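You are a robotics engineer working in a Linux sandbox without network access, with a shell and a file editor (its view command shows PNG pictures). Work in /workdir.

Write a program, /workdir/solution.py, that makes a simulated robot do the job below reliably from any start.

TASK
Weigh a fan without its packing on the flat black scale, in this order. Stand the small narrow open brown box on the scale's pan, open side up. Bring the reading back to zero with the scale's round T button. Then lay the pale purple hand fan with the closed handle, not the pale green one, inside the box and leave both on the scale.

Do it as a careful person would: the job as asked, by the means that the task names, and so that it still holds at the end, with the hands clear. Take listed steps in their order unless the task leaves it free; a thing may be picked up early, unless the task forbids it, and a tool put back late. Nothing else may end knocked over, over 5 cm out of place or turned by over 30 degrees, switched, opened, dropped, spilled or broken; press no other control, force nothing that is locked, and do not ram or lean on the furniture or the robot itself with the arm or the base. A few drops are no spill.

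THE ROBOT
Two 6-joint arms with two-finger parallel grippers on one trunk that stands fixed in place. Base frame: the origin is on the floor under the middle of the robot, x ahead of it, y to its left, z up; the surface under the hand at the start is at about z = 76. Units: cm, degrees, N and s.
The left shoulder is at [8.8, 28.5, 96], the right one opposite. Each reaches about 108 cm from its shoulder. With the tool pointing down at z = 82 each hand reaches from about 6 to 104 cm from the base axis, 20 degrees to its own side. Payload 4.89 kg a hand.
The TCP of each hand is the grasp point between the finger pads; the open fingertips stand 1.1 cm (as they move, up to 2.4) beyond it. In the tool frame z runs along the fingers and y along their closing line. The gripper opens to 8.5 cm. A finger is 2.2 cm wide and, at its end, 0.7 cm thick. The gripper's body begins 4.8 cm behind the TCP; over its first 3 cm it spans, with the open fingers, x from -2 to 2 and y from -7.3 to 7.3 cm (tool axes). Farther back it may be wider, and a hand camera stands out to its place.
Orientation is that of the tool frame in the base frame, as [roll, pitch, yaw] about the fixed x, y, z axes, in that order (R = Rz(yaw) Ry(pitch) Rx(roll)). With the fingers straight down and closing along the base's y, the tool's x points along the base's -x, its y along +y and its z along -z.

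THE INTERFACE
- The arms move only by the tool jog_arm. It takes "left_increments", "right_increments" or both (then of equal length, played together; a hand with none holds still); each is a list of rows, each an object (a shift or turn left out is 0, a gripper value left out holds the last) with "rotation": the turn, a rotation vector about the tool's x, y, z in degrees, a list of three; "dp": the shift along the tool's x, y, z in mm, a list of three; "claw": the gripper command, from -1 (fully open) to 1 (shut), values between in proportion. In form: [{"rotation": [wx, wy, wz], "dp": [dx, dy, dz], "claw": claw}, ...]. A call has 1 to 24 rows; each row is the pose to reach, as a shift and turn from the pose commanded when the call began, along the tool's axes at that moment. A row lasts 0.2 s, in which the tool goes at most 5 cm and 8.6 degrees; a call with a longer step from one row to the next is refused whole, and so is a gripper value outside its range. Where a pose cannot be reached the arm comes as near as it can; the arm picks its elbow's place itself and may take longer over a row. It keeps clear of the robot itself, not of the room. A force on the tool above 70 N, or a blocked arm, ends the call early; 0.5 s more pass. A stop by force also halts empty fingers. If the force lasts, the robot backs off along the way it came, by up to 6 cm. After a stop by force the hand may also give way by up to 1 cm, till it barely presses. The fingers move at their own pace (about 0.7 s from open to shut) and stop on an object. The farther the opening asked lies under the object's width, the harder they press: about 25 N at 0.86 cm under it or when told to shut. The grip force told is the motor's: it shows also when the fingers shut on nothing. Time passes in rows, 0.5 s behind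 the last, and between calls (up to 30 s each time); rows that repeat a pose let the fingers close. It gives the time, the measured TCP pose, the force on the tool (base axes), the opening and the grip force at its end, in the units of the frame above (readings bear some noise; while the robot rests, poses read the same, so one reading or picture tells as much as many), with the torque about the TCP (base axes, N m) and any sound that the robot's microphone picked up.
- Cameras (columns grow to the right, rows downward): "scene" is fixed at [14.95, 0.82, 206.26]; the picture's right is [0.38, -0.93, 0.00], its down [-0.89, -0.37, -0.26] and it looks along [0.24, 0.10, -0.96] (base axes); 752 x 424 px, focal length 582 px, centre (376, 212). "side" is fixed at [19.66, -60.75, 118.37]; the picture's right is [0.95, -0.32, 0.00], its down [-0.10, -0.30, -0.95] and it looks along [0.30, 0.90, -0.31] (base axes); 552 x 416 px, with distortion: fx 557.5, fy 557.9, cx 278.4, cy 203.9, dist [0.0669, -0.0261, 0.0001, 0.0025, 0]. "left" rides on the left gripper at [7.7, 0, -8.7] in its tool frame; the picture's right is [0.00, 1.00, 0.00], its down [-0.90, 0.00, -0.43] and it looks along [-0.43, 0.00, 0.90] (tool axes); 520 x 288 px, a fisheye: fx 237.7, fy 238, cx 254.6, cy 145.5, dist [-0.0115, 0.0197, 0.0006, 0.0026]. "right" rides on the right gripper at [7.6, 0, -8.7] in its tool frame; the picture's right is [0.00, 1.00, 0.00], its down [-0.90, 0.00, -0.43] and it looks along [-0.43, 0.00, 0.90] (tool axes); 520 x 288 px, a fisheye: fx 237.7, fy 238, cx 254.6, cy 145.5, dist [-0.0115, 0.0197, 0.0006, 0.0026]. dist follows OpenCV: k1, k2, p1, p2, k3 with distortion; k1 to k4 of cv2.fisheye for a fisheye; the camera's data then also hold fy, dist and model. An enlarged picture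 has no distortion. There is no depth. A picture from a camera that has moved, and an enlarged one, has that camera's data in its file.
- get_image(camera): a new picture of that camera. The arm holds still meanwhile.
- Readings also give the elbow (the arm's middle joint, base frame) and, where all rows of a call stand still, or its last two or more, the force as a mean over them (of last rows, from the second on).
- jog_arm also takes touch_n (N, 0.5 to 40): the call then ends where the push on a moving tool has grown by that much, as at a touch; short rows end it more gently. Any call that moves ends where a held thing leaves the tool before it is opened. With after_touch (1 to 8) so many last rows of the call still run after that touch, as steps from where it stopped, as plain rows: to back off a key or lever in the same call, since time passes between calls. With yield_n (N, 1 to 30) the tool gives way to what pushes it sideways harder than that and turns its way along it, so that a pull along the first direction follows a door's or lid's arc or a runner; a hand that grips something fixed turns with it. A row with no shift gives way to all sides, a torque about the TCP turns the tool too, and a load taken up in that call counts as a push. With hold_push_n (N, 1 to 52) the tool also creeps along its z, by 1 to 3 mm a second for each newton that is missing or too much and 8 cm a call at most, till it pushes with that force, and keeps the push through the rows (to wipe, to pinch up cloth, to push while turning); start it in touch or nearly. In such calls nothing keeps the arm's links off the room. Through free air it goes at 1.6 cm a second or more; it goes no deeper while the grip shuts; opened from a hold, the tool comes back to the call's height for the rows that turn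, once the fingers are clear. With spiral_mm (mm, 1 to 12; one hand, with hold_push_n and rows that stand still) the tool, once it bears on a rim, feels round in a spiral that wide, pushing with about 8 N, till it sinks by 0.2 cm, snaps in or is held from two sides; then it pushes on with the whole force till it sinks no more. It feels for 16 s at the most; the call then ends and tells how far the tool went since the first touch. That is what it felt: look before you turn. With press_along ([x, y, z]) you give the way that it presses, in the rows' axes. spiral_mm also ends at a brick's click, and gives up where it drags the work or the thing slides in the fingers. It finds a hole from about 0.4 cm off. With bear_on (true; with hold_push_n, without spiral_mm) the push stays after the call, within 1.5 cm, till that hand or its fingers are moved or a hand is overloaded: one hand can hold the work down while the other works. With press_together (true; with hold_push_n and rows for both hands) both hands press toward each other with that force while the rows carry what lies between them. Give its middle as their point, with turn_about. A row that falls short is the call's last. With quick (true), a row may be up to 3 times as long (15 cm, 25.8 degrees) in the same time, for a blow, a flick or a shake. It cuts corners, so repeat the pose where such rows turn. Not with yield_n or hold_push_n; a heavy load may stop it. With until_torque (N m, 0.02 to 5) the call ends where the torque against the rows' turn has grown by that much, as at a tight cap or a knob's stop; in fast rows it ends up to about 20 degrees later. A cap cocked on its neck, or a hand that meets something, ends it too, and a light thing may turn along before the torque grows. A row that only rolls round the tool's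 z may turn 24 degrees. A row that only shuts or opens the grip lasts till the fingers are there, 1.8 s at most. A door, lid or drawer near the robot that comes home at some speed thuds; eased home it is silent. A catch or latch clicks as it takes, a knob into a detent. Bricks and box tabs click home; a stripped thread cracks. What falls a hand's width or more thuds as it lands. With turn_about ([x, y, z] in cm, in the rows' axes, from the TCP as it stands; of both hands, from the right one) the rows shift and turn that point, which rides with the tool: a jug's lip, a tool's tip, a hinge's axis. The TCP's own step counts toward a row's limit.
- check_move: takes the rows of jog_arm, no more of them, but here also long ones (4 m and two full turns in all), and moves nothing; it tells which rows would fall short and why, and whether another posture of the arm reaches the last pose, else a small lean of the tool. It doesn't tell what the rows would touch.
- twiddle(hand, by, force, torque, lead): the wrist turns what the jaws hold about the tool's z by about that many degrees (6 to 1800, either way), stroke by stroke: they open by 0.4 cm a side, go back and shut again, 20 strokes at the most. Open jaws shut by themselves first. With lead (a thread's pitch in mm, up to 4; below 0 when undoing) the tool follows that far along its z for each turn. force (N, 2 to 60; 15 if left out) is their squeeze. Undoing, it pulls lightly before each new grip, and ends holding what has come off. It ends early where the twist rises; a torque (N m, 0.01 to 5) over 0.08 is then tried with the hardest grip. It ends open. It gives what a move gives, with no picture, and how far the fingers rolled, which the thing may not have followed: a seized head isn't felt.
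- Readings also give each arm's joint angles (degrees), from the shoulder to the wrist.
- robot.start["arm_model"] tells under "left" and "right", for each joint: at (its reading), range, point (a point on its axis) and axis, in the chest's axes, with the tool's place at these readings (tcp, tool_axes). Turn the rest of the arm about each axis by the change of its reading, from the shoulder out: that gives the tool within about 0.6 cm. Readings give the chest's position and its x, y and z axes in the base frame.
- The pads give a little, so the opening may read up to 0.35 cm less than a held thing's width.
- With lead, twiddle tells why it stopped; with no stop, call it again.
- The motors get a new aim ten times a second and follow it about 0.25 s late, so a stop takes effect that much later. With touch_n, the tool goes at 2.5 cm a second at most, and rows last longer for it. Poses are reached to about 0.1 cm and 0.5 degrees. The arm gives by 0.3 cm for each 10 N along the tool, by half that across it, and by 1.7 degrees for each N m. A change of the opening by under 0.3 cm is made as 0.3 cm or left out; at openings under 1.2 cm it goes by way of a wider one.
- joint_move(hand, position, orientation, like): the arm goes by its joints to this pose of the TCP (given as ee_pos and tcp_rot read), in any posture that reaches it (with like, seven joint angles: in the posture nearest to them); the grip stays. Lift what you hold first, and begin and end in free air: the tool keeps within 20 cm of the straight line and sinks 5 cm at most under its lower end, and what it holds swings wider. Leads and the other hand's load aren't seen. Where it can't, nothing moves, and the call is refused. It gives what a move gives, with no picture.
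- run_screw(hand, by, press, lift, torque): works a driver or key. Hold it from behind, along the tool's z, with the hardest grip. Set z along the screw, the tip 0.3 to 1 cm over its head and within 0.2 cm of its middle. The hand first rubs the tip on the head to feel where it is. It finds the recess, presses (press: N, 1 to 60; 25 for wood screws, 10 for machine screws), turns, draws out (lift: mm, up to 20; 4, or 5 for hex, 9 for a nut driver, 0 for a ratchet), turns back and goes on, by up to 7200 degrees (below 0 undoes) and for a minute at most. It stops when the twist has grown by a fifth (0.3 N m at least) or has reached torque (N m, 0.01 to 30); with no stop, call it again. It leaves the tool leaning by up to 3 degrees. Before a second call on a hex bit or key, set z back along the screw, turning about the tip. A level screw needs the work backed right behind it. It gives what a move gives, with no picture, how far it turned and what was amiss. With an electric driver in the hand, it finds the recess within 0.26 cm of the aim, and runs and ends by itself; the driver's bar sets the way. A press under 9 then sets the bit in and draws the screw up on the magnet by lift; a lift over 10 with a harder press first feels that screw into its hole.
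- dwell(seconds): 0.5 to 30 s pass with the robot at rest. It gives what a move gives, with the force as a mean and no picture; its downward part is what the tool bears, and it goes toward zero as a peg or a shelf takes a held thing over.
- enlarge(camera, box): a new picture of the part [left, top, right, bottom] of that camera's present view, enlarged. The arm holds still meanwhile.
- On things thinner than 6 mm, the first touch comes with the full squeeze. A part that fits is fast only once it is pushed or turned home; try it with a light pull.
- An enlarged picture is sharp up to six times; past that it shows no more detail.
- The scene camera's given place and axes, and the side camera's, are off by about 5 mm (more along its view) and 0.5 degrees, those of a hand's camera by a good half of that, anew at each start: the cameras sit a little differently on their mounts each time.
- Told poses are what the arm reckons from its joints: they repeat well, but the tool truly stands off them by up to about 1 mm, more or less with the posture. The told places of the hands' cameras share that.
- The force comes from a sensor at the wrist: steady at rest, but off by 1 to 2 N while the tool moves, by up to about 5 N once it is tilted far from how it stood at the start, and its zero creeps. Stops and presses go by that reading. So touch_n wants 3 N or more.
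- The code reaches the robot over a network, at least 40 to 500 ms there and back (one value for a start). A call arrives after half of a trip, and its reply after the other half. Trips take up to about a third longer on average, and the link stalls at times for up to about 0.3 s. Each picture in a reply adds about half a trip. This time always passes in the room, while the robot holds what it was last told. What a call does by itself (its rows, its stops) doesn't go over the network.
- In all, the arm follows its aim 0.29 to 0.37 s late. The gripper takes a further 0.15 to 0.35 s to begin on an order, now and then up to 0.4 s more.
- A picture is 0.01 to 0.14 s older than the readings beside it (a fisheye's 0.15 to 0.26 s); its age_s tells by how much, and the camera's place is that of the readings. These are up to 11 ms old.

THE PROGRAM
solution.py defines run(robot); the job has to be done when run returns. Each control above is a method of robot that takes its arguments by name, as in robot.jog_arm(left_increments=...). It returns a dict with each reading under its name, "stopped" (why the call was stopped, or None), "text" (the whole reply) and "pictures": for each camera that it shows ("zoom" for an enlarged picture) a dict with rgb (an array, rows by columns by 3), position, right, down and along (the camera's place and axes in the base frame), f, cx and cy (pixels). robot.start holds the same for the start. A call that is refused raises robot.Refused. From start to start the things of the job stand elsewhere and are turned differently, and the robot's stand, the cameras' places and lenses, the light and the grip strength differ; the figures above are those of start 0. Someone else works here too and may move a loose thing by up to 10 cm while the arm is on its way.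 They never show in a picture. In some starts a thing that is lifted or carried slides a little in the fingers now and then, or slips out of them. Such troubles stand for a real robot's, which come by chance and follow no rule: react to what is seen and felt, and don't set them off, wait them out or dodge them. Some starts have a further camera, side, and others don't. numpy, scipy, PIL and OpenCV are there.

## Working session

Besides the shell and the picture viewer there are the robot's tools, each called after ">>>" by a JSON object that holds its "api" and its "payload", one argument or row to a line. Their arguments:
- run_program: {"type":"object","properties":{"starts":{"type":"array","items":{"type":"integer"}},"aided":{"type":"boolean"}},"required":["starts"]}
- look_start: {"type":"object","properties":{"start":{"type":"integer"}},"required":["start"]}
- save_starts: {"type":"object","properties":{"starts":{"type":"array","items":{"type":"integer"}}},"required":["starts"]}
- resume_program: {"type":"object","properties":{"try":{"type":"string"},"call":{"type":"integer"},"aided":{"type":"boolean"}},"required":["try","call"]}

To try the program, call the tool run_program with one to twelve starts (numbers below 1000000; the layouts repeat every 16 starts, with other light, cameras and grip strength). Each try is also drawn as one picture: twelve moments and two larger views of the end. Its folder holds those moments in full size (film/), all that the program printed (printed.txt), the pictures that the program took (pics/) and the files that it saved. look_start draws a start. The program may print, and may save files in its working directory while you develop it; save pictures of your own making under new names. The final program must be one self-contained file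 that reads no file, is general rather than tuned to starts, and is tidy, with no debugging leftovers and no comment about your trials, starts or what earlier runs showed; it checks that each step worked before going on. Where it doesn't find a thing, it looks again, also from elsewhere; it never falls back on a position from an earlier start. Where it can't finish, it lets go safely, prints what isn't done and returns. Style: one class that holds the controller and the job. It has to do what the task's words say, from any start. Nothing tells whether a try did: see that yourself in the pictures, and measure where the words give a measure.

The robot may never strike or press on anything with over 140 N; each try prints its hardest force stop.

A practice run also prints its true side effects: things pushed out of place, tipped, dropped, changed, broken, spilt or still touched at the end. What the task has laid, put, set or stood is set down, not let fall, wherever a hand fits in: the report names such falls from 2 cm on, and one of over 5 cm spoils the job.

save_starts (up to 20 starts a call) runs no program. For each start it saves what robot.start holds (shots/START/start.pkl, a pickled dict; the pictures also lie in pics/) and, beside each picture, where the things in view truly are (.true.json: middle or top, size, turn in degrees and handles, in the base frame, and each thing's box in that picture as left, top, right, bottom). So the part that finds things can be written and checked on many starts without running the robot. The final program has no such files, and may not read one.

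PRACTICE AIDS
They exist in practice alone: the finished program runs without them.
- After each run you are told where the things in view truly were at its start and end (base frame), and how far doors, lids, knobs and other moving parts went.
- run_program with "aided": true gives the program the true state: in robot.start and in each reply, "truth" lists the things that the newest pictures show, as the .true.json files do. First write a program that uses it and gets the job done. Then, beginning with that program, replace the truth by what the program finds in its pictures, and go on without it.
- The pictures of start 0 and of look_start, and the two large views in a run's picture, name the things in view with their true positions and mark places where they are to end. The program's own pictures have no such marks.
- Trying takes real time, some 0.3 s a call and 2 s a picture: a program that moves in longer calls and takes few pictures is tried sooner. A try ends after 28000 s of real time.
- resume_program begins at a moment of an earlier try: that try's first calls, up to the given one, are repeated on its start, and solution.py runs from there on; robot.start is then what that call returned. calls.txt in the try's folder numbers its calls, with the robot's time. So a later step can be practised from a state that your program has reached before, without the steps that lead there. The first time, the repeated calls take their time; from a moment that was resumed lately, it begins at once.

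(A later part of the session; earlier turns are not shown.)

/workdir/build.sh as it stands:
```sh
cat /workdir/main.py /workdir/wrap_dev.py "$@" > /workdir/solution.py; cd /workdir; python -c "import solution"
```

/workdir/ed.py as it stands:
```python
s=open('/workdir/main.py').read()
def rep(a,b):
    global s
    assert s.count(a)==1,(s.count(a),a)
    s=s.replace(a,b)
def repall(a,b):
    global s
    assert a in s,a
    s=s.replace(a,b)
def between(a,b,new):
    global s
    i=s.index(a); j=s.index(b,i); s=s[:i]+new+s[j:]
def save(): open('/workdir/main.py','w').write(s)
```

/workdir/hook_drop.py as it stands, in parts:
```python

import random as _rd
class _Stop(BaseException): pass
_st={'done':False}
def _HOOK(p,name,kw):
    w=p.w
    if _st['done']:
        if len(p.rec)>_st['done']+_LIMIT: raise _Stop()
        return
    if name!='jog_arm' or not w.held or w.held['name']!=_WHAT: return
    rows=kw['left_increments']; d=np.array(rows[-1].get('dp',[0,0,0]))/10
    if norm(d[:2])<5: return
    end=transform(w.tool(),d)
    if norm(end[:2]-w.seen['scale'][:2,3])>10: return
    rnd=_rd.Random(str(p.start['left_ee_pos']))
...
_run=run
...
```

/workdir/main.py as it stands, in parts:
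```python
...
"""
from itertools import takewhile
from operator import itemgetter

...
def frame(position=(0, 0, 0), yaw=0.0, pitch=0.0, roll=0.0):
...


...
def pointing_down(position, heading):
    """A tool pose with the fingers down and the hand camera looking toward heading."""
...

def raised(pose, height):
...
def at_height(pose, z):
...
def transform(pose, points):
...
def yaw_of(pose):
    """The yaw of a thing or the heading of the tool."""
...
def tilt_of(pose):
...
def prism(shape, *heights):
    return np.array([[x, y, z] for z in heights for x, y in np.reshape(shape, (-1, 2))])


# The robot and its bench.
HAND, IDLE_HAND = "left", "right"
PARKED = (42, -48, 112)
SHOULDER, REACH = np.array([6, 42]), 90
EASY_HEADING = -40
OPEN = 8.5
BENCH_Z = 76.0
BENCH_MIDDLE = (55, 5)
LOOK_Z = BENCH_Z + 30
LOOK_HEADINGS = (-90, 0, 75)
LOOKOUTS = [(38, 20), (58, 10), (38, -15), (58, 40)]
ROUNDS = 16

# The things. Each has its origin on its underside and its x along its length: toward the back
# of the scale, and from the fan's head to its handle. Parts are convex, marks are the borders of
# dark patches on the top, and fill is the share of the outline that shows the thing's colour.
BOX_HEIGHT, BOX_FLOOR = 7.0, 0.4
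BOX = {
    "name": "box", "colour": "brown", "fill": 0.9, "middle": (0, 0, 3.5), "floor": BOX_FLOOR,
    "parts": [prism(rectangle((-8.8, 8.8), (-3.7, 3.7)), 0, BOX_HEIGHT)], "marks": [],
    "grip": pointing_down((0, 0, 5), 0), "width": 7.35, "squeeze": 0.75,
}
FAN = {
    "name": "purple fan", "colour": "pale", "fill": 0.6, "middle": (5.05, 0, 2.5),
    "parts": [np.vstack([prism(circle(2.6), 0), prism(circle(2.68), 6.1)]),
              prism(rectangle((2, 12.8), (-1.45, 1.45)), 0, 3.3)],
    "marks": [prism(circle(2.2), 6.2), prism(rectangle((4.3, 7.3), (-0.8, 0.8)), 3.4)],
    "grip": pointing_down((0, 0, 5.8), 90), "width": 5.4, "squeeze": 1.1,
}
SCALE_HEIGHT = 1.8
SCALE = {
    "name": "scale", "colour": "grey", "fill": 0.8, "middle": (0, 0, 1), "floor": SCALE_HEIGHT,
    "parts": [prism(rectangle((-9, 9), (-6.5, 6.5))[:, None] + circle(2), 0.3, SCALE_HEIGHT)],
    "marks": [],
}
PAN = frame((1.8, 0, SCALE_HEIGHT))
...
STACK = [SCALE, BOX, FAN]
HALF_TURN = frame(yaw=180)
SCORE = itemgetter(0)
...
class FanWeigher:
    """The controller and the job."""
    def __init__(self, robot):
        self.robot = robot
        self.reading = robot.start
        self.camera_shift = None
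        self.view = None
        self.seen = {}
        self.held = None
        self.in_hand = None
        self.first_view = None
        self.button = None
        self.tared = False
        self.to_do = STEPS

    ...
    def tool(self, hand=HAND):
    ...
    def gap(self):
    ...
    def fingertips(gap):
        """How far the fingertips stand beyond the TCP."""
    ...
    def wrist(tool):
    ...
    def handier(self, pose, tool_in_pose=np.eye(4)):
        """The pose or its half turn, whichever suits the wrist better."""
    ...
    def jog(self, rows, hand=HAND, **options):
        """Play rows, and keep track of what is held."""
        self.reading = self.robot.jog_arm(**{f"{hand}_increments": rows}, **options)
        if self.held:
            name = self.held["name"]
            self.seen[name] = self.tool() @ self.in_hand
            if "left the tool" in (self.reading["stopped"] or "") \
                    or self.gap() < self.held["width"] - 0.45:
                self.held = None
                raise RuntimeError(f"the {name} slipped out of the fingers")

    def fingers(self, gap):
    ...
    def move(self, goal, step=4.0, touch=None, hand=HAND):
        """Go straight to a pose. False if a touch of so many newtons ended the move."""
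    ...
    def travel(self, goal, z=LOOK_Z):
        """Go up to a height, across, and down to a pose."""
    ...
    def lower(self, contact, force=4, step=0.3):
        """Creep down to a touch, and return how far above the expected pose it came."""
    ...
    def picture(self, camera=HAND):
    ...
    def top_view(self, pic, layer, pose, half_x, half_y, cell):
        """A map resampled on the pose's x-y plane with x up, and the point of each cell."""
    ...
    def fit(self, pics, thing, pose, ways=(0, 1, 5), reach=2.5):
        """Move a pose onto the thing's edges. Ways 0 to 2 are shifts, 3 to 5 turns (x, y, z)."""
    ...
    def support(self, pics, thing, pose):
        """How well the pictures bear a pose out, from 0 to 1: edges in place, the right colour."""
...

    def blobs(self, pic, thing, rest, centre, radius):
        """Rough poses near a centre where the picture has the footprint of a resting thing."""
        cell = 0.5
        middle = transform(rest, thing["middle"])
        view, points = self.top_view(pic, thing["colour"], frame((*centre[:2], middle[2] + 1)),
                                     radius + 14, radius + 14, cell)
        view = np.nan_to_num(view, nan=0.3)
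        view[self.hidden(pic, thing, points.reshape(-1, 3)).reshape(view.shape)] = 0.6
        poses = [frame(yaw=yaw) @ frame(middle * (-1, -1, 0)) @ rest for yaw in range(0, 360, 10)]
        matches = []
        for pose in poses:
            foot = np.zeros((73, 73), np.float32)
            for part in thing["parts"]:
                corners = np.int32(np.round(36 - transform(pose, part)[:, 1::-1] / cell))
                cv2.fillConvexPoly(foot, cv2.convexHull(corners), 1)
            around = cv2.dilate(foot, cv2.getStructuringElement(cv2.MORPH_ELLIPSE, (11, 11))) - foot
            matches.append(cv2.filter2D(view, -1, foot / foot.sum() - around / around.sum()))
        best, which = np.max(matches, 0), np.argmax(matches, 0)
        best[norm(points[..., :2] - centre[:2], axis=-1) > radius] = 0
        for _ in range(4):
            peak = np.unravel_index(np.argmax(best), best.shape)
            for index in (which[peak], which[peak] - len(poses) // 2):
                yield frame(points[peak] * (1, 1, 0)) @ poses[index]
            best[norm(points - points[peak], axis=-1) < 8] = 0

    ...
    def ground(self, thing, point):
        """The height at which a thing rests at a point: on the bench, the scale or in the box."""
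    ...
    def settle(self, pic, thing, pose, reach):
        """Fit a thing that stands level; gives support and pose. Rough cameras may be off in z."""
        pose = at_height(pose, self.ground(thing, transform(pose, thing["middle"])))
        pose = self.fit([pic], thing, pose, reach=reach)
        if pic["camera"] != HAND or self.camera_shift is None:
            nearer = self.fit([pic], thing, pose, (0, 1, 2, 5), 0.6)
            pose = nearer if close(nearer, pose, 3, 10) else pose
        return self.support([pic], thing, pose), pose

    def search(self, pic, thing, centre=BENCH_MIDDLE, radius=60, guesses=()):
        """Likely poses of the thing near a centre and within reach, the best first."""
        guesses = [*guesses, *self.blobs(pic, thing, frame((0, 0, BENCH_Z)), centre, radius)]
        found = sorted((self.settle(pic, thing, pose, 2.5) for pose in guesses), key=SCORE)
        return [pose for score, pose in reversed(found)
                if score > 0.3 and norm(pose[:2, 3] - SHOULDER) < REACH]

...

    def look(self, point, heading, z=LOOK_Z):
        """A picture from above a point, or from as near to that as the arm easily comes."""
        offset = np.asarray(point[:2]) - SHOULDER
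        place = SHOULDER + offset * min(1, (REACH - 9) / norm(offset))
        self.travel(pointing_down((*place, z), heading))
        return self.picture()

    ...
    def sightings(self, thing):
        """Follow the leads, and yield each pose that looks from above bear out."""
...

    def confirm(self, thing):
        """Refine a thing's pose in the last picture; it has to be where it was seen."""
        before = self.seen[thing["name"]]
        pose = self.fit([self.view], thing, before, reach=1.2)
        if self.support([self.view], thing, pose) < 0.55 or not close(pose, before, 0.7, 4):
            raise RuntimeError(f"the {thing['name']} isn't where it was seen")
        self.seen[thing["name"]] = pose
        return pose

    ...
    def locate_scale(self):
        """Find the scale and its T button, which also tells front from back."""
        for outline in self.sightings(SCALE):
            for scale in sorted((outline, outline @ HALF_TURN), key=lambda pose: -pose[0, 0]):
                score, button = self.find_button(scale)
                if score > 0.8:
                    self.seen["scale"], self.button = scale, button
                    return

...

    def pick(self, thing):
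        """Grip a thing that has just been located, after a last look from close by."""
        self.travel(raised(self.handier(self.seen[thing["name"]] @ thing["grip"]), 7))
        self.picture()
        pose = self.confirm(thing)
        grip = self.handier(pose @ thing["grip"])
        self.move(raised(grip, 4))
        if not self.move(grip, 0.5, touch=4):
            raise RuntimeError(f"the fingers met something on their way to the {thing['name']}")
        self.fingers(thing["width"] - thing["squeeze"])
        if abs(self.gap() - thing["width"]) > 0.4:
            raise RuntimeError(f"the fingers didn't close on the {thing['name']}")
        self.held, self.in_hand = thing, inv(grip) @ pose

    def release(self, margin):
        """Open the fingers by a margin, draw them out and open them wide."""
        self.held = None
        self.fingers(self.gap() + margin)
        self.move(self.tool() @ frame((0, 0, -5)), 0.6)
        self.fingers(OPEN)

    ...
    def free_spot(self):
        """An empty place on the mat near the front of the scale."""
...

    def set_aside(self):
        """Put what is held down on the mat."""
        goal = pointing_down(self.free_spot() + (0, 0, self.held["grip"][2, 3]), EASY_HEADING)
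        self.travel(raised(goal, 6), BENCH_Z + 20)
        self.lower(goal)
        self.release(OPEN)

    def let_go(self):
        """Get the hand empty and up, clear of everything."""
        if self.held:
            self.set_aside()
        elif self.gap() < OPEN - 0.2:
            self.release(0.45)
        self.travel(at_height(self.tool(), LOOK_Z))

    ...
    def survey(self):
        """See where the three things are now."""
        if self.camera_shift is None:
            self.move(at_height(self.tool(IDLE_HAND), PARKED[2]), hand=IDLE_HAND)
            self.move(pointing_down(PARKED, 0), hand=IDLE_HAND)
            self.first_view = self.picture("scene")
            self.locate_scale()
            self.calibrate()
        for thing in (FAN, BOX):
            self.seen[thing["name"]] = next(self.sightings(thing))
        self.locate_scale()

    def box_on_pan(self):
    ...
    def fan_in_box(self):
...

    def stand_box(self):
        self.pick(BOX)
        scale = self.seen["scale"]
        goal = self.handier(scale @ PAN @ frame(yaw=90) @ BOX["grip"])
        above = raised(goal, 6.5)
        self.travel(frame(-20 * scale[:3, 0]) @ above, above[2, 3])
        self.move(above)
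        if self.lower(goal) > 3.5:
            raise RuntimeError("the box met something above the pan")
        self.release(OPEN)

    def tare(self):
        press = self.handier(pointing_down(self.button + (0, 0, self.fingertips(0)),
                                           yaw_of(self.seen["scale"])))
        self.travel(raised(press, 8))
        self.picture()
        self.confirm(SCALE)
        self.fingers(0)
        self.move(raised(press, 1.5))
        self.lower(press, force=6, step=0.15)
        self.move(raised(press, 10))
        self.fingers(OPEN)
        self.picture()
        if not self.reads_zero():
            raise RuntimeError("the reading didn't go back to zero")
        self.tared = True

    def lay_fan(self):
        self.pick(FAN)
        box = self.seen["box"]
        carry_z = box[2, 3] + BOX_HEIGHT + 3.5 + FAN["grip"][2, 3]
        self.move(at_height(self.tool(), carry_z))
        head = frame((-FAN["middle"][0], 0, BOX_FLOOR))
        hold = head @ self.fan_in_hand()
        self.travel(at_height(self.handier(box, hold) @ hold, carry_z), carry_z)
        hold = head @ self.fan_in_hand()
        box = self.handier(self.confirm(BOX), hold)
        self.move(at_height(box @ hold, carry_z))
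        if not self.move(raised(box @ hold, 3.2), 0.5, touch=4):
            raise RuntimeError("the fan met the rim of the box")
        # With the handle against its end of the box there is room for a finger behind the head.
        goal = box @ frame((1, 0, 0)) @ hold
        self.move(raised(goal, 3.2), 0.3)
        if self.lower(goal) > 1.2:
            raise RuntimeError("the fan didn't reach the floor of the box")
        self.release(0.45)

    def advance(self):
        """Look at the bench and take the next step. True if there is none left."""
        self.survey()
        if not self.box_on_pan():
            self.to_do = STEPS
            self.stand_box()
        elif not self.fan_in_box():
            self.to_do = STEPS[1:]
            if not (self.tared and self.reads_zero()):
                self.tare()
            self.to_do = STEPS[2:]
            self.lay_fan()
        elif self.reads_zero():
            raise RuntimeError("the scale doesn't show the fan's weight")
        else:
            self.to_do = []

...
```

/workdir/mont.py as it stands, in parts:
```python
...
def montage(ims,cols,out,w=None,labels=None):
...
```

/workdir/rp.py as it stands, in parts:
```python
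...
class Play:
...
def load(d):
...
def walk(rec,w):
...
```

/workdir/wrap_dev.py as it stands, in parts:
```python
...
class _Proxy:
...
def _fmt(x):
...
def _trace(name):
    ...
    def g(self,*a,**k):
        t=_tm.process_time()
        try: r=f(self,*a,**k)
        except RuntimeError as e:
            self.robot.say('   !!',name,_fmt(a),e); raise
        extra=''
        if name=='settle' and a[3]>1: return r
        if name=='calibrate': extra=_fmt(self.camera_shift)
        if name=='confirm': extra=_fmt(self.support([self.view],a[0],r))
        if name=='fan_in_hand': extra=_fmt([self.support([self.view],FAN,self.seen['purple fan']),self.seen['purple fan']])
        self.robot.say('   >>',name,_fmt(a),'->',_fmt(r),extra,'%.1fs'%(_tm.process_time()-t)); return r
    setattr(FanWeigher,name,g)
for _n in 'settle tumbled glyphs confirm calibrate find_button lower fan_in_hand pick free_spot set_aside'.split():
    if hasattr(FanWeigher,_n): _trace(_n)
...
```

```bash
cd /workdir && python summ.py 014 && cat > t8.py <<'E'
from rp import *
ims=[];labs=[]
for d in ['014_start20','014_start21','014_start24']:
    rec=load(d); w=FanWeigher(Play(rec)); k=0; drop=[i for i,(n,kw,r) in enumerate(rec) if 'left the tool' in (r.get('stopped') or '')][0]
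    for i,n,pic,r in walk(rec,w):
        if i>drop and n=='enlarge':
            k+=1
            if k in (2,3,4): ims.append(pic['rgb'][:,:,::-1].copy()); labs.append(f'{d} {i}')
montage(ims,3,'view/a.png',380,labs)
E
python t8.py; cat mont.py data.py | head -50
```

```text
20 S1.00 T.96 F.98 B1.00 S1.00 T.95 cB1.00 F.98 B1.00 S1.00 T.48 T.50 S.99 T.46 T.44 S.99 T.48 T.52 TUMBS0.99 t0 T.53 T.53 S.45 S.51 S.65 TUMBS0.44 t0
21 S1.00 T.96 F.94 B1.00 S1.00 T.94 cB1.00 F.96 B.53 B.76 B.55 TUMBB0.65 t5 S.94 T.90 cB.90 !!pick F.98 B.54 B.82 B.54 TUMBB0.66 t6 S.98
22 S1.00 T.98 F.93 B1.00 S1.00 T.96 cB1.00 F.97 B.90 S1.00 T.52 T.49 S1.00 T.43 T.44 S.91 T.46 T.55 TUMBS0.97 t0 T.42 T.55 S.64 S.51 S.62 TUMBS0.51 t0 S.46
23 S1.00 T.96 F.99 B1.00 S1.00 T.94 cB1.00 F.99 B1.00 S1.00 T.93 cB1.00 L0.15 F.99 B1.00 S.99 T.94 cS.96 L-0.21
24 S1.00 T.95 F.96 B1.00 S1.00 T.93 cB1.00 F.99 B.90 S1.00 T.93 !!confirm !!pick F.99 B.90 S1.00 T.92 cB.85 !!pick F.99 B.95
25 S1.00 T.96 F.95 B1.00 S1.00 T.94 cB.90 F.97 B1.00 S1.00 T.94 cB1.00 L0.07 F.95 B.99 S.99 T.94 cS.98 L-0.16
import sys,cv2,numpy as np
def montage(ims,cols,out,w=None,labels=None):
    ims=[cv2.imread(i) if isinstance(i,str) else i for i in ims]
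    if w: ims=[cv2.resize(i,(w,int(i.shape[0]*w/i.shape[1])),interpolation=cv2.INTER_AREA) for i in ims]
    rows=[]
    W=max(i.shape[1] for i in ims)
    for k in range(0,len(ims),cols):
        r=ims[k:k+cols]; H=max(i.shape[0] for i in r)
        c=np.zeros((H,W*cols,3),np.uint8)
        for j,i in enumerate(r):
            c[:i.shape[0],j*W:j*W+i.shape[1]]=i
            if labels: cv2.putText(c,str(labels[k+j]),(j*W+3,14),0,0.45,(0,255,255),1)
        rows.append(c)
    cv2.imwrite(out,np.vstack(rows))
if __name__=='__main__':
    montage(sys.argv[3:],int(sys.argv[1]),'/workdir/view/a.png',int(sys.argv[2]) or None,[a.split('/')[-1][:-4] for a in sys.argv[3:]])
import json,glob,pickle,os,numpy as np
def sort_truth(tr,prev=None):
    T=dict(prev or {})
    for t in tr:
        if t['name']=='bench scale pan': T['pan']=t
    for t in tr:
        k=None
        if t['name']=='fan box' and 'centre' in t: k='box'
        if t['name']=='bench scale': k='scale'
        if t['name']=='finished fan' and 'pan' in T:
            g=np.array(T['pan']['top'][:2])+[-1.8,34]
            k='green' if np.linalg.norm(np.array(t['centre'][:2])-g)<3 else 'fan'
        if k: T[k]=t
    if 'scale' not in T and 'pan' in T: T['scale']={'centre':list(np.array(T['pan']['top'])+[-1.8,0,-0.9]),'yaw':-90,'tilt':0}
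    return T
def shot(s):
    st=pickle.load(open(f'/workdir/shots/{s}/start.pkl','rb'))
    tr=[]
    for f in sorted(glob.glob(f'/workdir/shots/{s}/pics/*.true.json')): tr+=json.load(open(f))['things']
    return st,sort_truth(tr),tr
def shots(): return sorted(int(x) for x in os.listdir('/workdir/shots'))
def runpics(pat):
    for f in sorted(glob.glob('/workdir/runs/'+pat+'.pkl')):
        r,l=pickle.load(open(f,'rb'))
        s=int(f.split('start')[1].split('/')[0])
        T0=shot(s%16)[1]
        yield f[14:-4],list(r['pictures'].values())[0],l,sort_truth(r['truth'],{'pan':T0['pan']})
```

View /workdir/view/a.png

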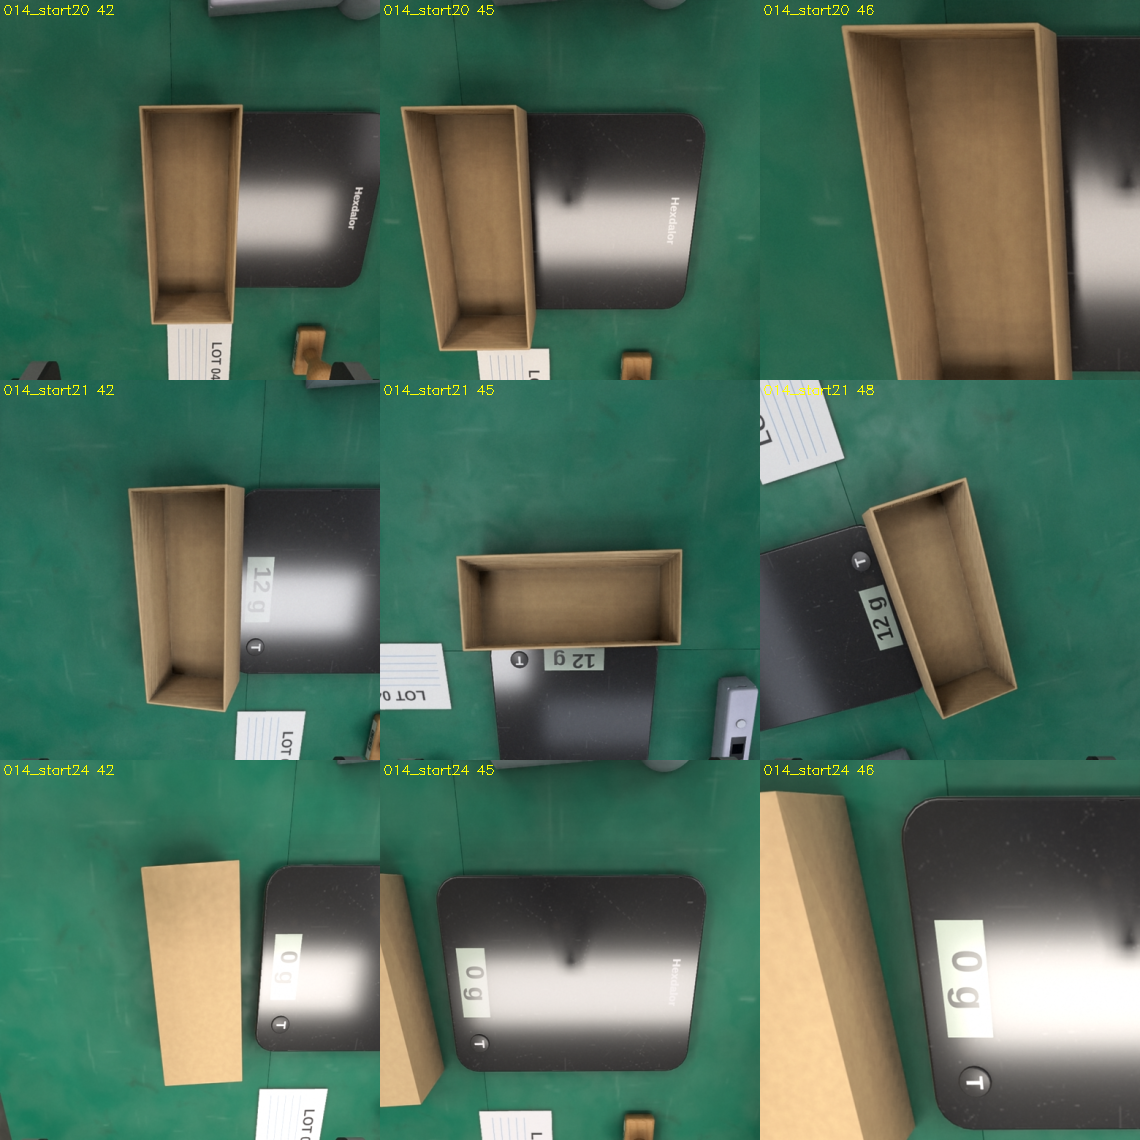

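```bash
cd /workdir && python - <<'E'
from ed import *
rep('''from itertools import takewhile
''','''from collections import namedtuple
from itertools import islice, takewhile
''')
rep('''    return np.array([[x, y, z] for z in heights for x, y in np.reshape(shape, (-1, 2))])

''','''    return np.array([[x, y, z] for z in heights for x, y in np.reshape(shape, (-1, 2))])


def rolled(thing, angle):
    """A turn about the long axis through a thing's middle."""
    return frame(thing["middle"], roll=angle) @ inv(frame(thing["middle"]))


def resting(thing, pose, z):
    """The pose, moved up or down so that the thing rests on a surface at height z."""
    points = np.vstack(thing["parts"])
    return raised(pose, z + points[:, 2].min() - transform(pose, points)[:, 2].min())


Grip = namedtuple("Grip", "roll pose width")


def grips(roll, point, headings, width):
    """Ways to grip a thing from above, at a point of it, when it lies rolled by so much."""
    return [Grip(roll, frame(point, roll=-roll) @ pointing_down((0, 0, 0), heading), width)
            for heading in headings]

''')
rep('''    "grip": pointing_down((0, 0, 5), 0), "width": 7.35, "squeeze": 0.75,
''','''    "rolls": (30, 60, 90), "squeeze": 0.75,
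    "grips": [*grips(0, (0, 0, 5), (0, 180), 7.35), *grips(180, (0, 0, 2), (0, 180), 7.35),
              *grips(90, (0, 2.9, 3.5), (0, 180), 7), *grips(-90, (0, -2.9, 3.5), (0, 180), 7)],
''')
rep('''    "grip": pointing_down((0, 0, 5.8), 90), "width": 5.4, "squeeze": 1.1,
''','''    "rolls": (45, 90, 180, -90, -45), "squeeze": 1.1,
    "grips": [*grips(0, (0, 0, 5.8), (90, -90), 5.4), *grips(180, (5, 0, 0.8), (0, 180), 2.9),
              *grips(90, (0, 0.4, 4.9), [90], 5.4), *grips(-90, (0, -0.4, 4.9), [-90], 5.4)],
''')
rep('''    "marks": [],
}
PAN''','''    "marks": [], "rolls": (),
}
PAN''')
rep('''HALF_TURN = frame''','''TOPPLE = 55
HALF_TURN = frame''')
rep('''        self.in_hand = None
''','''        self.grip = None
        self.in_hand = None
''')
rep('''        self.tared = False
''','''        self.stood = self.tared = False
''')
rep('''self.held["width"] - 0.45''','''self.grip.width - 0.45''')
rep('''    def blobs(self, pic, thing, rest, centre, radius):
        """Rough poses near a centre where the picture has the footprint of a resting thing."""
        cell = 0.5
''','''    def blobs(self, pic, thing, centre, radius, roll=0, z=BENCH_Z):
        """Rough poses near a centre where the picture has the footprint of a resting thing."""
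        cell = 0.5
        rest = resting(thing, rolled(thing, roll), z)
''')
rep('''        pose = at_height(pose, self.ground(thing, transform(pose, thing["middle"])))''','''        pose = resting(thing, pose, self.ground(thing, transform(pose, thing["middle"])))''')
between('''        guesses = [*guesses, *self.blobs(pic, thing, frame''','''    def look(''','''        guesses = [*guesses, *self.blobs(pic, thing, centre, radius)]
        found = sorted((self.settle(pic, thing, pose, 2.5) for pose in guesses), key=SCORE)
        return [pose for score, pose in reversed(found)
                if score > 0.3 and norm(pose[:2, 3] - SHOULDER) < REACH]

    def tumbled(self, pics, thing, centre, level):
        """The best support and pose for a thing that may lie in any way; level ones go first."""
        guesses = list(level)
        for roll in (0, *thing["rolls"]):
            for z in (BENCH_Z, BENCH_Z + BOX_HEIGHT):
                guesses += islice(self.blobs(pics[-1], thing, centre, 12, roll, z), 2)
        free = [self.fit(pics, thing, self.fit(pics, thing, pose, (0, 1, 2, 5)), range(6))
                for pose in guesses]
        return max(((self.support(pics, thing, pose) - penalty, pose)
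                    for poses, penalty in ((level, 0), (free, 0.08)) for pose in poses), key=SCORE)

''')
rep('''    def confirm(self, thing):''','''    def hollow(self, box):
        """Whether the last picture shows the shaded inside where this pose has the opening."""
        view, _ = self.top_view(self.view, "light", box @ frame((0, 0, BOX_HEIGHT)), 8, 2.8, 0.2)
        return np.ptp(np.nanpercentile(view, [2, 90])) > 0.25

    def find_opening(self, outline):
        """The box has much the same outline on any of its long sides: tell which one is open."""
        up, *sides, _ = sorted((outline @ rolled(BOX, roll) for roll in (0, 90, 180, -90)), key=tilt_of)
        if self.hollow(up):
            return up
        near, far = sorted(sides, key=lambda pose: pose[:3, 2] @ frame(yaw=EASY_HEADING)[:3, 0])
        x, y = near[:2, 2]
        self.look(transform(near, (0, 0, 17)), np.degrees(np.arctan2(-y, -x)))
        return near if self.hollow(near) else far

    def confirm(self, thing):''')
rep('''                    self.seen["scale"], self.button = scale, button
''','''                    self.seen["scale"], self.button = scale, transform(inv(scale), button)
''')
between('''    def pick(self''','''    def release(''','''    def pick(self, thing):
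        """Grip a thing that has just been located, after a last look from close by."""
        pose = self.seen[thing["name"]]
        grip = max(thing["grips"],
                   key=lambda g: tilt_of(pose @ g.pose) - abs(self.wrist(pose @ g.pose)) / 100)
        self.travel(pose @ grip.pose @ frame((0, 0, -7)))
        self.picture()
        goal = self.confirm(thing) @ grip.pose
        self.move(goal @ frame((0, 0, -4)))
        if not self.move(goal, 0.5, touch=4):
            raise RuntimeError(f"the fingers met something on their way to the {thing['name']}")
        self.fingers(grip.width - thing["squeeze"])
        if abs(self.gap() - grip.width) > 0.4:
            raise RuntimeError(f"the fingers didn't close on the {thing['name']}")
        self.held, self.grip, self.in_hand = thing, grip, inv(grip.pose)

''')
between('''    def set_aside(''','''    def let_go(''','''    def set_aside(self):
        """Put what is held down on the mat; a tipped thing so that it rocks toward upright."""
        thing, grip = self.held, self.grip
        self.move(at_height(self.tool(), max(self.tool()[2, 3], BENCH_Z + 20)))
        spot = self.free_spot()
        lean = frame(roll=grip.roll - TOPPLE * np.sign(grip.roll)) @ inv(frame(thing["middle"]))
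        goal = max((resting(thing, frame(spot, yaw) @ lean, BENCH_Z) @ grip.pose for yaw in (0, 180)),
                   key=lambda tool: tool[1, 2] - abs(self.wrist(tool)) / 360)
        self.travel(raised(goal, 6), self.tool()[2, 3])
        self.lower(goal)
        self.release(OPEN)

''')
rep('''        for thing in (FAN, BOX):
            self.seen[thing["name"]] = next(self.sightings(thing))
        self.locate_scale()
''','''        self.seen["purple fan"] = next(self.sightings(FAN))
        self.seen["box"] = self.find_opening(next(self.sightings(BOX)))
        scale = next(self.sightings(SCALE))
        same_way = scale[:3, 0] @ self.seen["scale"][:3, 0] > 0
        self.seen["scale"] = scale if same_way else scale @ HALF_TURN
''')
rep('''    def stand_box(self):
        self.pick(BOX)
        scale = self.seen["scale"]
        goal = self.handier(scale @ PAN @ frame(yaw=90) @ BOX["grip"])
''','''    def fan_on_mat(self):
        fan = self.seen["purple fan"]
        return tilt_of(fan) < 5 and fan[2, 3] < BENCH_Z + 1

    def stand_box(self):
        self.stood = self.tared = False
        self.pick(BOX)
        scale = self.seen["scale"]
        goal = self.handier(scale @ PAN @ frame(yaw=90) @ self.grip.pose)
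''')
rep('''            raise RuntimeError("the box met something above the pan")
        self.release(OPEN)
''','''            raise RuntimeError("the box met something above the pan")
        self.release(OPEN)
        self.stood = True
''')
rep('''        press = self.handier(pointing_down(self.button + (0, 0, self.fingertips(0)),
                                           yaw_of(self.seen["scale"])))
''','''        press = self.seen["scale"] @ pointing_down(self.button, 0)
        press = self.handier(raised(press, self.fingertips(0)))
''')
rep('''FAN["grip"][2, 3]''','''self.grip.pose[2, 3]''')
rep('''        """Look at the bench and take the next step. True if there is none left."""
        self.survey()
        if not self.box_on_pan():
''','''        """Look at the bench and take the step that it calls for."""
        self.survey()
        if not (self.fan_on_mat() or self.fan_in_box()):
            self.pick(FAN)
            self.set_aside()
        elif tilt_of(self.seen["box"]) > 40:
            self.pick(BOX)
            self.set_aside()
        elif not (self.stood and self.box_on_pan()):
''')
save()
E
cat > t9.py <<'E'
from rp import *
import time
# openness statistics on all recorded views of the box from above
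for d in sorted(os.listdir('runs')):
    if d[:3] not in('013','014','011'): continue
    rec=load(d); w=FanWeigher(Play(rec)); out=[]
    for i,n,pic,r in walk(rec,w):
        if n=='get_image' and pic['camera']=='left' and abs(w.tool()[2,3]-106)<1:
            f=w.search(pic,BOX,w.tool()[:3,3],3)
            if f and w.support([pic],BOX,f[0])>.7 and norm(f[0][:2,3]-w.tool()[:2,3])<3:
                view,_=w.top_view(pic,'light',f[0]@frame((0,0,7)),8,2.8,.2); out.append('%.2f'%np.ptp(np.nanpercentile(view,[2,90])))
                if len(out)>3: break
    print(d,*out)
E
time python t9.py
```

```text
011_start100 0.63 0.80 0.84
011_start101 0.76 0.88 0.81
011_start102 0.74 0.79 0.77
011_start103 0.73 0.76 0.72
011_start104 0.73 0.75 0.73
011_start105 0.61 0.65 0.66
013_start106 0.57 0.58 0.75 0.76
013_start107 0.82 0.81 0.87 0.91
013_start108 0.80 0.73 0.75
013_start109 0.56 0.78 0.79
013_start110 0.72 0.81 0.85
013_start111 0.62 0.75 0.69 0.70
013_start112 0.70 0.75 0.75
013_start113 0.86 0.89 0.84
013_start114 0.83 0.82 0.81 0.80
013_start115 0.75 0.83 0.86
013_start116 0.69 0.69 0.65
013_start117 0.64 0.95 0.90
014_start20 0.70 0.76
014_start21 0.72 0.87 0.84
014_start22 0.84 0.86
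014_start23 0.81 0.81 0.94 0.83
014_start24 0.79 0.19 0.15 0.14
014_start25 0.62 0.79 0.81 0.82
real	2m22.065s
user	2m20.990s
sys	0m0.451s
```

```bash
cd /workdir && python - <<'E'
from ed import *
rep("[2, 90])) > 0.25","[2, 90])) > 0.35")
save()
s=open('wrap_dev.py').read()
s=s.replace("pick free_spot set_aside'","pick free_spot set_aside hollow find_opening'")
s=s.replace("        if name=='confirm': extra","        if name=='hollow': extra=_fmt(np.ptp(np.nanpercentile(self.top_view(self.view,'light',a[0]@frame((0,0,7)),8,2.8,.2)[0],[2,90])))\n        if name=='confirm': extra")
open('wrap_dev.py','w').write(s)
E
cat > cfg.py <<'E'
_WHAT='box'; _LIMIT=85; _ROWS=lambda n:[0,0,1,1,2]
E
sh build.sh && python replay.py 013_start107 013_start106 && sh build.sh hook_drop.py cfg.py
```

```text
t 30.6 24 calls
013_start107 replayed 24 of 113
t 25.5 24 calls
013_start106 replayed 24 of 111
```

>>> {"api": "run_program", "payload": {
  "starts": [20,21,24],
  "aided": true
}}

```text
start 20: the program ran to its end; ended at 188 s after 110 calls; force stops 0; side effects: none; picture: runs/015_start20/film.png
truly, at the start (base frame, cm): fan box middle [36.5, 32.0, 79.5], turned -152.0 degrees; bench scale pan top [70.8, -5.0, 77.8], turned -90.0 degrees; bench scale tare button middle [60.4, -10.5, 77.9], slid to -0.0 (shut 0.0, open 0.2); finished fan middle [71.0, 12.6, 79.2], turned -176.0 degrees; fan box top [36.5, 32.0, 76.1], turned -152.0 degrees; green fan power button middle [65.1, 29.0, 79.4], slid to -0.0 (shut 0.0, open 0.1); vane wheel middle [81.0, 48.0, 98.5], turned to 0.0 degrees (shut 0.0, open 360.0); handle cover middle [66.1, 29.0, 79.0], turned 180.0 degrees; bench scale middle [69.0, -5.0, 76.9], turned -90.0 degrees; finished fan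 middle [69.0, 29.0, 79.2], turned 180.0 degrees; lot card middle [63.0, -25.0, 76.1], turned -90.0 degrees; rubber stamp middle [76.0, -22.0, 79.9], turned -90.0 degrees; handle cover middle [68.1, 12.4, 79.0], turned -176.0 degrees; zero key middle [58.8, 64.5, 78.5], slid to -0.0 (shut 0.0, open 0.2); air tester switch middle [70.6, 65.0, 81.1], turned to 0.0 degrees (shut 0.0, open 90.0); count key middle [58.8, 68.6, 78.5], slid to -0.0 (shut 0.0, open 0.2)
truly, at the end (base frame, cm): fan box middle [70.8, -5.0, 81.3], turned -180.0 degrees; bench scale pan top [70.8, -5.0, 77.8], turned -90.0 degrees; bench scale tare button middle [60.4, -10.5, 77.9], slid to -0.0 (shut 0.0, open 0.2); finished fan middle [70.8, -5.8, 81.4], turned -90.0 degrees; fan box top [70.8, -5.0, 77.9], turned -180.0 degrees; purple fan power button middle [70.8, -9.7, 81.6], slid to -0.0 (shut 0.0, open 0.1); handle cover middle [70.8, -8.6, 81.1], turned -90.0 degrees; bench scale middle [69.0, -5.0, 76.9], turned -90.0 degrees; rubber stamp middle [76.0, -22.0, 79.9], turned -90.0 degrees; lot card middle [63.0, -25.0, 76.1], turned -90.0 degrees; green fan power button middle [65.1, 29.0, 79.4], slid to -0.0 (shut 0.0, open 0.1); handle cover middle [66.1, 29.0, 79.0], turned 180.0 degrees; finished fan middle [69.0, 29.0, 79.2], turned 180.0 degrees; box lid middle [96.0, 17.0, 77.0], turned -90.0 degrees
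truly, parts that move: bench scale tare button slides from 0 (shut) to 2 (open) mm: -0 at the start, -0 to 1.5 on the way, -0 at the end; green fan power button slides from 0 (shut) to 1 (open) mm: -0 at the start, -0 to -0 on the way, -0 at the end; vane wheel turns from 0 (shut) to 360 (open) degrees: 0 at the start, 0 to 0 on the way, 0 at the end; zero key slides from 0 (shut) to 2 (open) mm: -0 at the start, -0 to -0 on the way, -0 at the end; air tester switch turns from 0 (shut) to 90 (open) degrees: 0 at the start, 0 to 0 on the way, 0 at the end; count key slides from 0 (shut) to 2 (open) mm: -0 at the start, -0 to -0 on the way, -0 at the end; purple fan power button slides from 0 (shut) to 1 (open) mm: -0 at the start, -0 to -0 on the way, -0 at the end; fan impeller turns from 0 (shut) to 360 (open) degrees: -0 at the start, -8.3 to -0 on the way, -8.3 at the end
Trouble: the box slipped out of the fingers.
Done.
t 186.7 111 calls

start 21: the program ran to its end; ended at 238 s after 132 calls; force stops 0; side effects: none; picture: runs/015_start21/film.png
truly, at the start (base frame, cm): fan box middle [39.4, -0.1, 79.5], turned 134.0 degrees; bench scale pan top [65.8, -5.0, 77.8], turned -90.0 degrees; bench scale tare button middle [55.4, -10.5, 77.9], slid to -0.0 (shut 0.0, open 0.2); finished fan middle [66.0, 12.6, 79.2], turned -176.0 degrees; fan box top [39.4, -0.1, 76.1], turned 134.0 degrees; lot card middle [58.0, -25.0, 76.1], turned -90.0 degrees; vane wheel middle [76.0, 48.0, 98.5], turned to 0.0 degrees (shut 0.0, open 360.0); green fan power button middle [60.0, 29.0, 79.4], slid to -0.0 (shut 0.0, open 0.1); handle cover middle [61.1, 29.0, 79.0], turned -180.0 degrees; rubber stamp middle [71.0, -22.0, 79.9], turned -90.0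 degrees; finished fan middle [64.0, 29.0, 79.2], turned 180.0 degrees; ink pad middle [69.0, -40.0, 76.8], turned -90.0 degrees; purple fan power button middle [62.1, 12.4, 79.4], slid to -0.0 (shut 0.0, open 0.1); handle cover middle [63.1, 12.4, 79.0], turned -176.0 degrees; bench scale middle [64.0, -5.0, 76.9], turned -90.0 degrees; box lid middle [91.0, 17.0, 77.0], turned -90.0 degrees
truly, at the end (base frame, cm): fan box middle [65.9, -5.3, 81.3], turned 1.0 degrees; bench scale pan top [65.8, -5.0, 77.8], turned -90.0 degrees; bench scale tare button middle [55.4, -10.5, 77.9], slid to -0.0 (shut 0.0, open 0.2); finished fan middle [66.0, -6.1, 81.4], turned -89.0 degrees; fan box top [65.9, -5.3, 77.9], turned 1.0 degrees; purple fan power button middle [66.1, -10.0, 81.6], slid to -0.0 (shut 0.0, open 0.1); handle cover middle [66.1, -8.9, 81.1], turned -89.0 degrees; fan impeller middle [65.9, -1.0, 80.5], turned to -7.6 degrees (shut 0.0, open 360.0); bench scale middle [64.0, -5.0, 76.9], turned -90.0 degrees; rubber stamp middle [71.0, -22.0, 79.9], turned -90.0 degrees; lot card middle [58.0, -25.0, 76.1], turned -90.0 degrees; green fan power button middle [60.0, 29.0, 79.4], slid to -0.0 (shut 0.0, open 0.1); handle cover middle [61.1, 29.0, 79.0], turned -180.0 degrees; box lid middle [91.0, 17.0, 77.0], turned -90.0 degrees; finished fan middle [64.0, 29.0, 79.2], turned 180.0 degrees; ink pad middle [69.0, -40.0, 76.8], turned -90.0 degrees
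truly, parts that move: bench scale tare button slides from 0 (shut) to 2 (open) mm: -0 at the start, -0 to 1.5 on the way, -0 at the end; vane wheel turns from 0 (shut) to 360 (open) degrees: 0 at the start, 0 to 0 on the way, 0 at the end; green fan power button slides from 0 (shut) to 1 (open) mm: -0 at the start, -0 to -0 on the way, -0 at the end; purple fan power button slides from 0 (shut) to 1 (open) mm: -0 at the start, -0 to -0 on the way, -0 at the end; fan impeller turns from 0 (shut) to 360 (open) degrees: -0 at the start, -7.6 to -0 on the way, -7.6 at the end; fan impeller turns from 0 (shut) to 360 (open) degrees: -0 at the start, -0 to -0 on the way, -0 at the end; fan impeller turns from 0 (shut) to 360 (open) degrees: 0 at the start, 0 to 0 on the way, 0 at the end; fan impeller turns from 0 (shut) to 360 (open) degrees: -0 at the start, -0 to -0 on the way, -0 at the end
Trouble: the box isn't where it was seen.
Trouble: the box slipped out of the fingers.
t 237.0 133 calls
stopped by the hook

start 24: the program ran to its end; ended at 204 s after 117 calls; force stops 0; side effects: fan is still touched; picture: runs/015_start24/film.png
truly, at the start (base frame, cm): fan box middle [38.4, 27.1, 79.5], turned 66.0 degrees; bench scale pan top [65.8, -10.0, 77.8], turned -90.0 degrees; bench scale tare button middle [55.4, -15.5, 77.9], slid to -0.0 (shut 0.0, open 0.2); finished fan middle [66.0, 7.6, 79.2], turned -176.0 degrees; fan box top [38.4, 27.1, 76.1], turned 66.0 degrees; bench scale middle [64.0, -10.0, 76.9], turned -90.0 degrees; vane wheel middle [76.0, 43.0, 98.5], turned to 0.0 degrees (shut 0.0, open 360.0); purple fan power button middle [62.1, 7.4, 79.4], slid to -0.0 (shut 0.0, open 0.1); handle cover middle [63.1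, 7.4, 79.0], turned -176.0 degrees; lot card middle [58.0, -30.0, 76.1], turned -90.0 degrees; rubber stamp middle [71.0, -27.0, 79.9], turned -90.0 degrees; green fan power button middle [60.1, 24.0, 79.4], slid to -0.0 (shut 0.0, open 0.1); handle cover middle [61.1, 24.0, 79.0], turned 180.0 degrees; finished fan middle [64.0, 24.0, 79.2], turned 180.0 degrees; zero key middle [53.8, 59.5, 78.5], slid to -0.0 (shut 0.0, open 0.2); air tester switch middle [65.6, 60.0, 81.1], turned to 0.0 degrees (shut 0.0, open 90.0)
truly, at the end (base frame, cm): fan box middle [65.7, -10.1, 81.3], turned -180.0 degrees; bench scale pan top [65.8, -10.0, 77.8], turned -90.0 degrees; bench scale tare button middle [55.4, -15.5, 77.9], slid to -0.0 (shut 0.0, open 0.2); finished fan middle [66.1, 7.6, 91.4], turned -176.0 degrees; fan box top [65.7, -10.1, 77.9], turned -180.0 degrees; handle cover middle [63.2, 7.4, 91.2], turned -176.0 degrees; purple fan power button middle [62.2, 7.4, 91.6], slid to -0.0 (shut 0.0, open 0.1); fan impeller middle [69.0, 24.0, 78.3], turned to 0.0 degrees (shut 0.0, open 360.0); finished fan middle [64.0, 24.0, 79.2], turned 180.0 degrees; handle cover middle [61.1, 24.0, 79.0], turned 180.0 degrees; green fan power button middle [60.1, 24.0, 79.4], slid to -0.0 (shut 0.0, open 0.1); bench scale middle [64.0, -10.0, 76.9], turned -90.0 degrees; box lid middle [91.0, 12.0, 77.0], turned -90.0 degrees; vane wheel middle [76.0, 43.0, 98.5], turned to 0.0 degrees (shut 0.0, open 360.0); rubber stamp middle [71.0, -27.0, 79.9], turned -90.0 degrees; lot card middle [58.0, -30.0, 76.1], turned -90.0 degrees
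truly, parts that move: bench scale tare button slides from 0 (shut) to 2 (open) mm: -0 at the start, -0 to 1.5 on the way, -0 at the end; vane wheel turns from 0 (shut) to 360 (open) degrees: 0 at the start, 0 to 0 on the way, 0 at the end; purple fan power button slides from 0 (shut) to 1 (open) mm: -0 at the start, -0 to -0 on the way, -0 at the end; green fan power button slides from 0 (shut) to 1 (open) mm: -0 at the start, -0 to -0 on the way, -0 at the end; zero key slides from 0 (shut) to 2 (open) mm: -0 at the start, -0 to -0 on the way, -0 at the end; air tester switch turns from 0 (shut) to 90 (open) degrees: 0 at the start, 0 to 0 on the way, 0 at the end; count key slides from 0 (shut) to 2 (open) mm: -0 at the start, -0 to -0 on the way, -0 at the end; fan impeller turns from 0 (shut) to 360 (open) degrees: -0 at the start, -0 to -0 on the way, 0 at the end
Trouble: the box slipped out of the fingers.
Trouble: the arm fell short of its goal.
Trouble: the arm fell short of its goal.
t 203.6 118 calls
stopped by the hook
```

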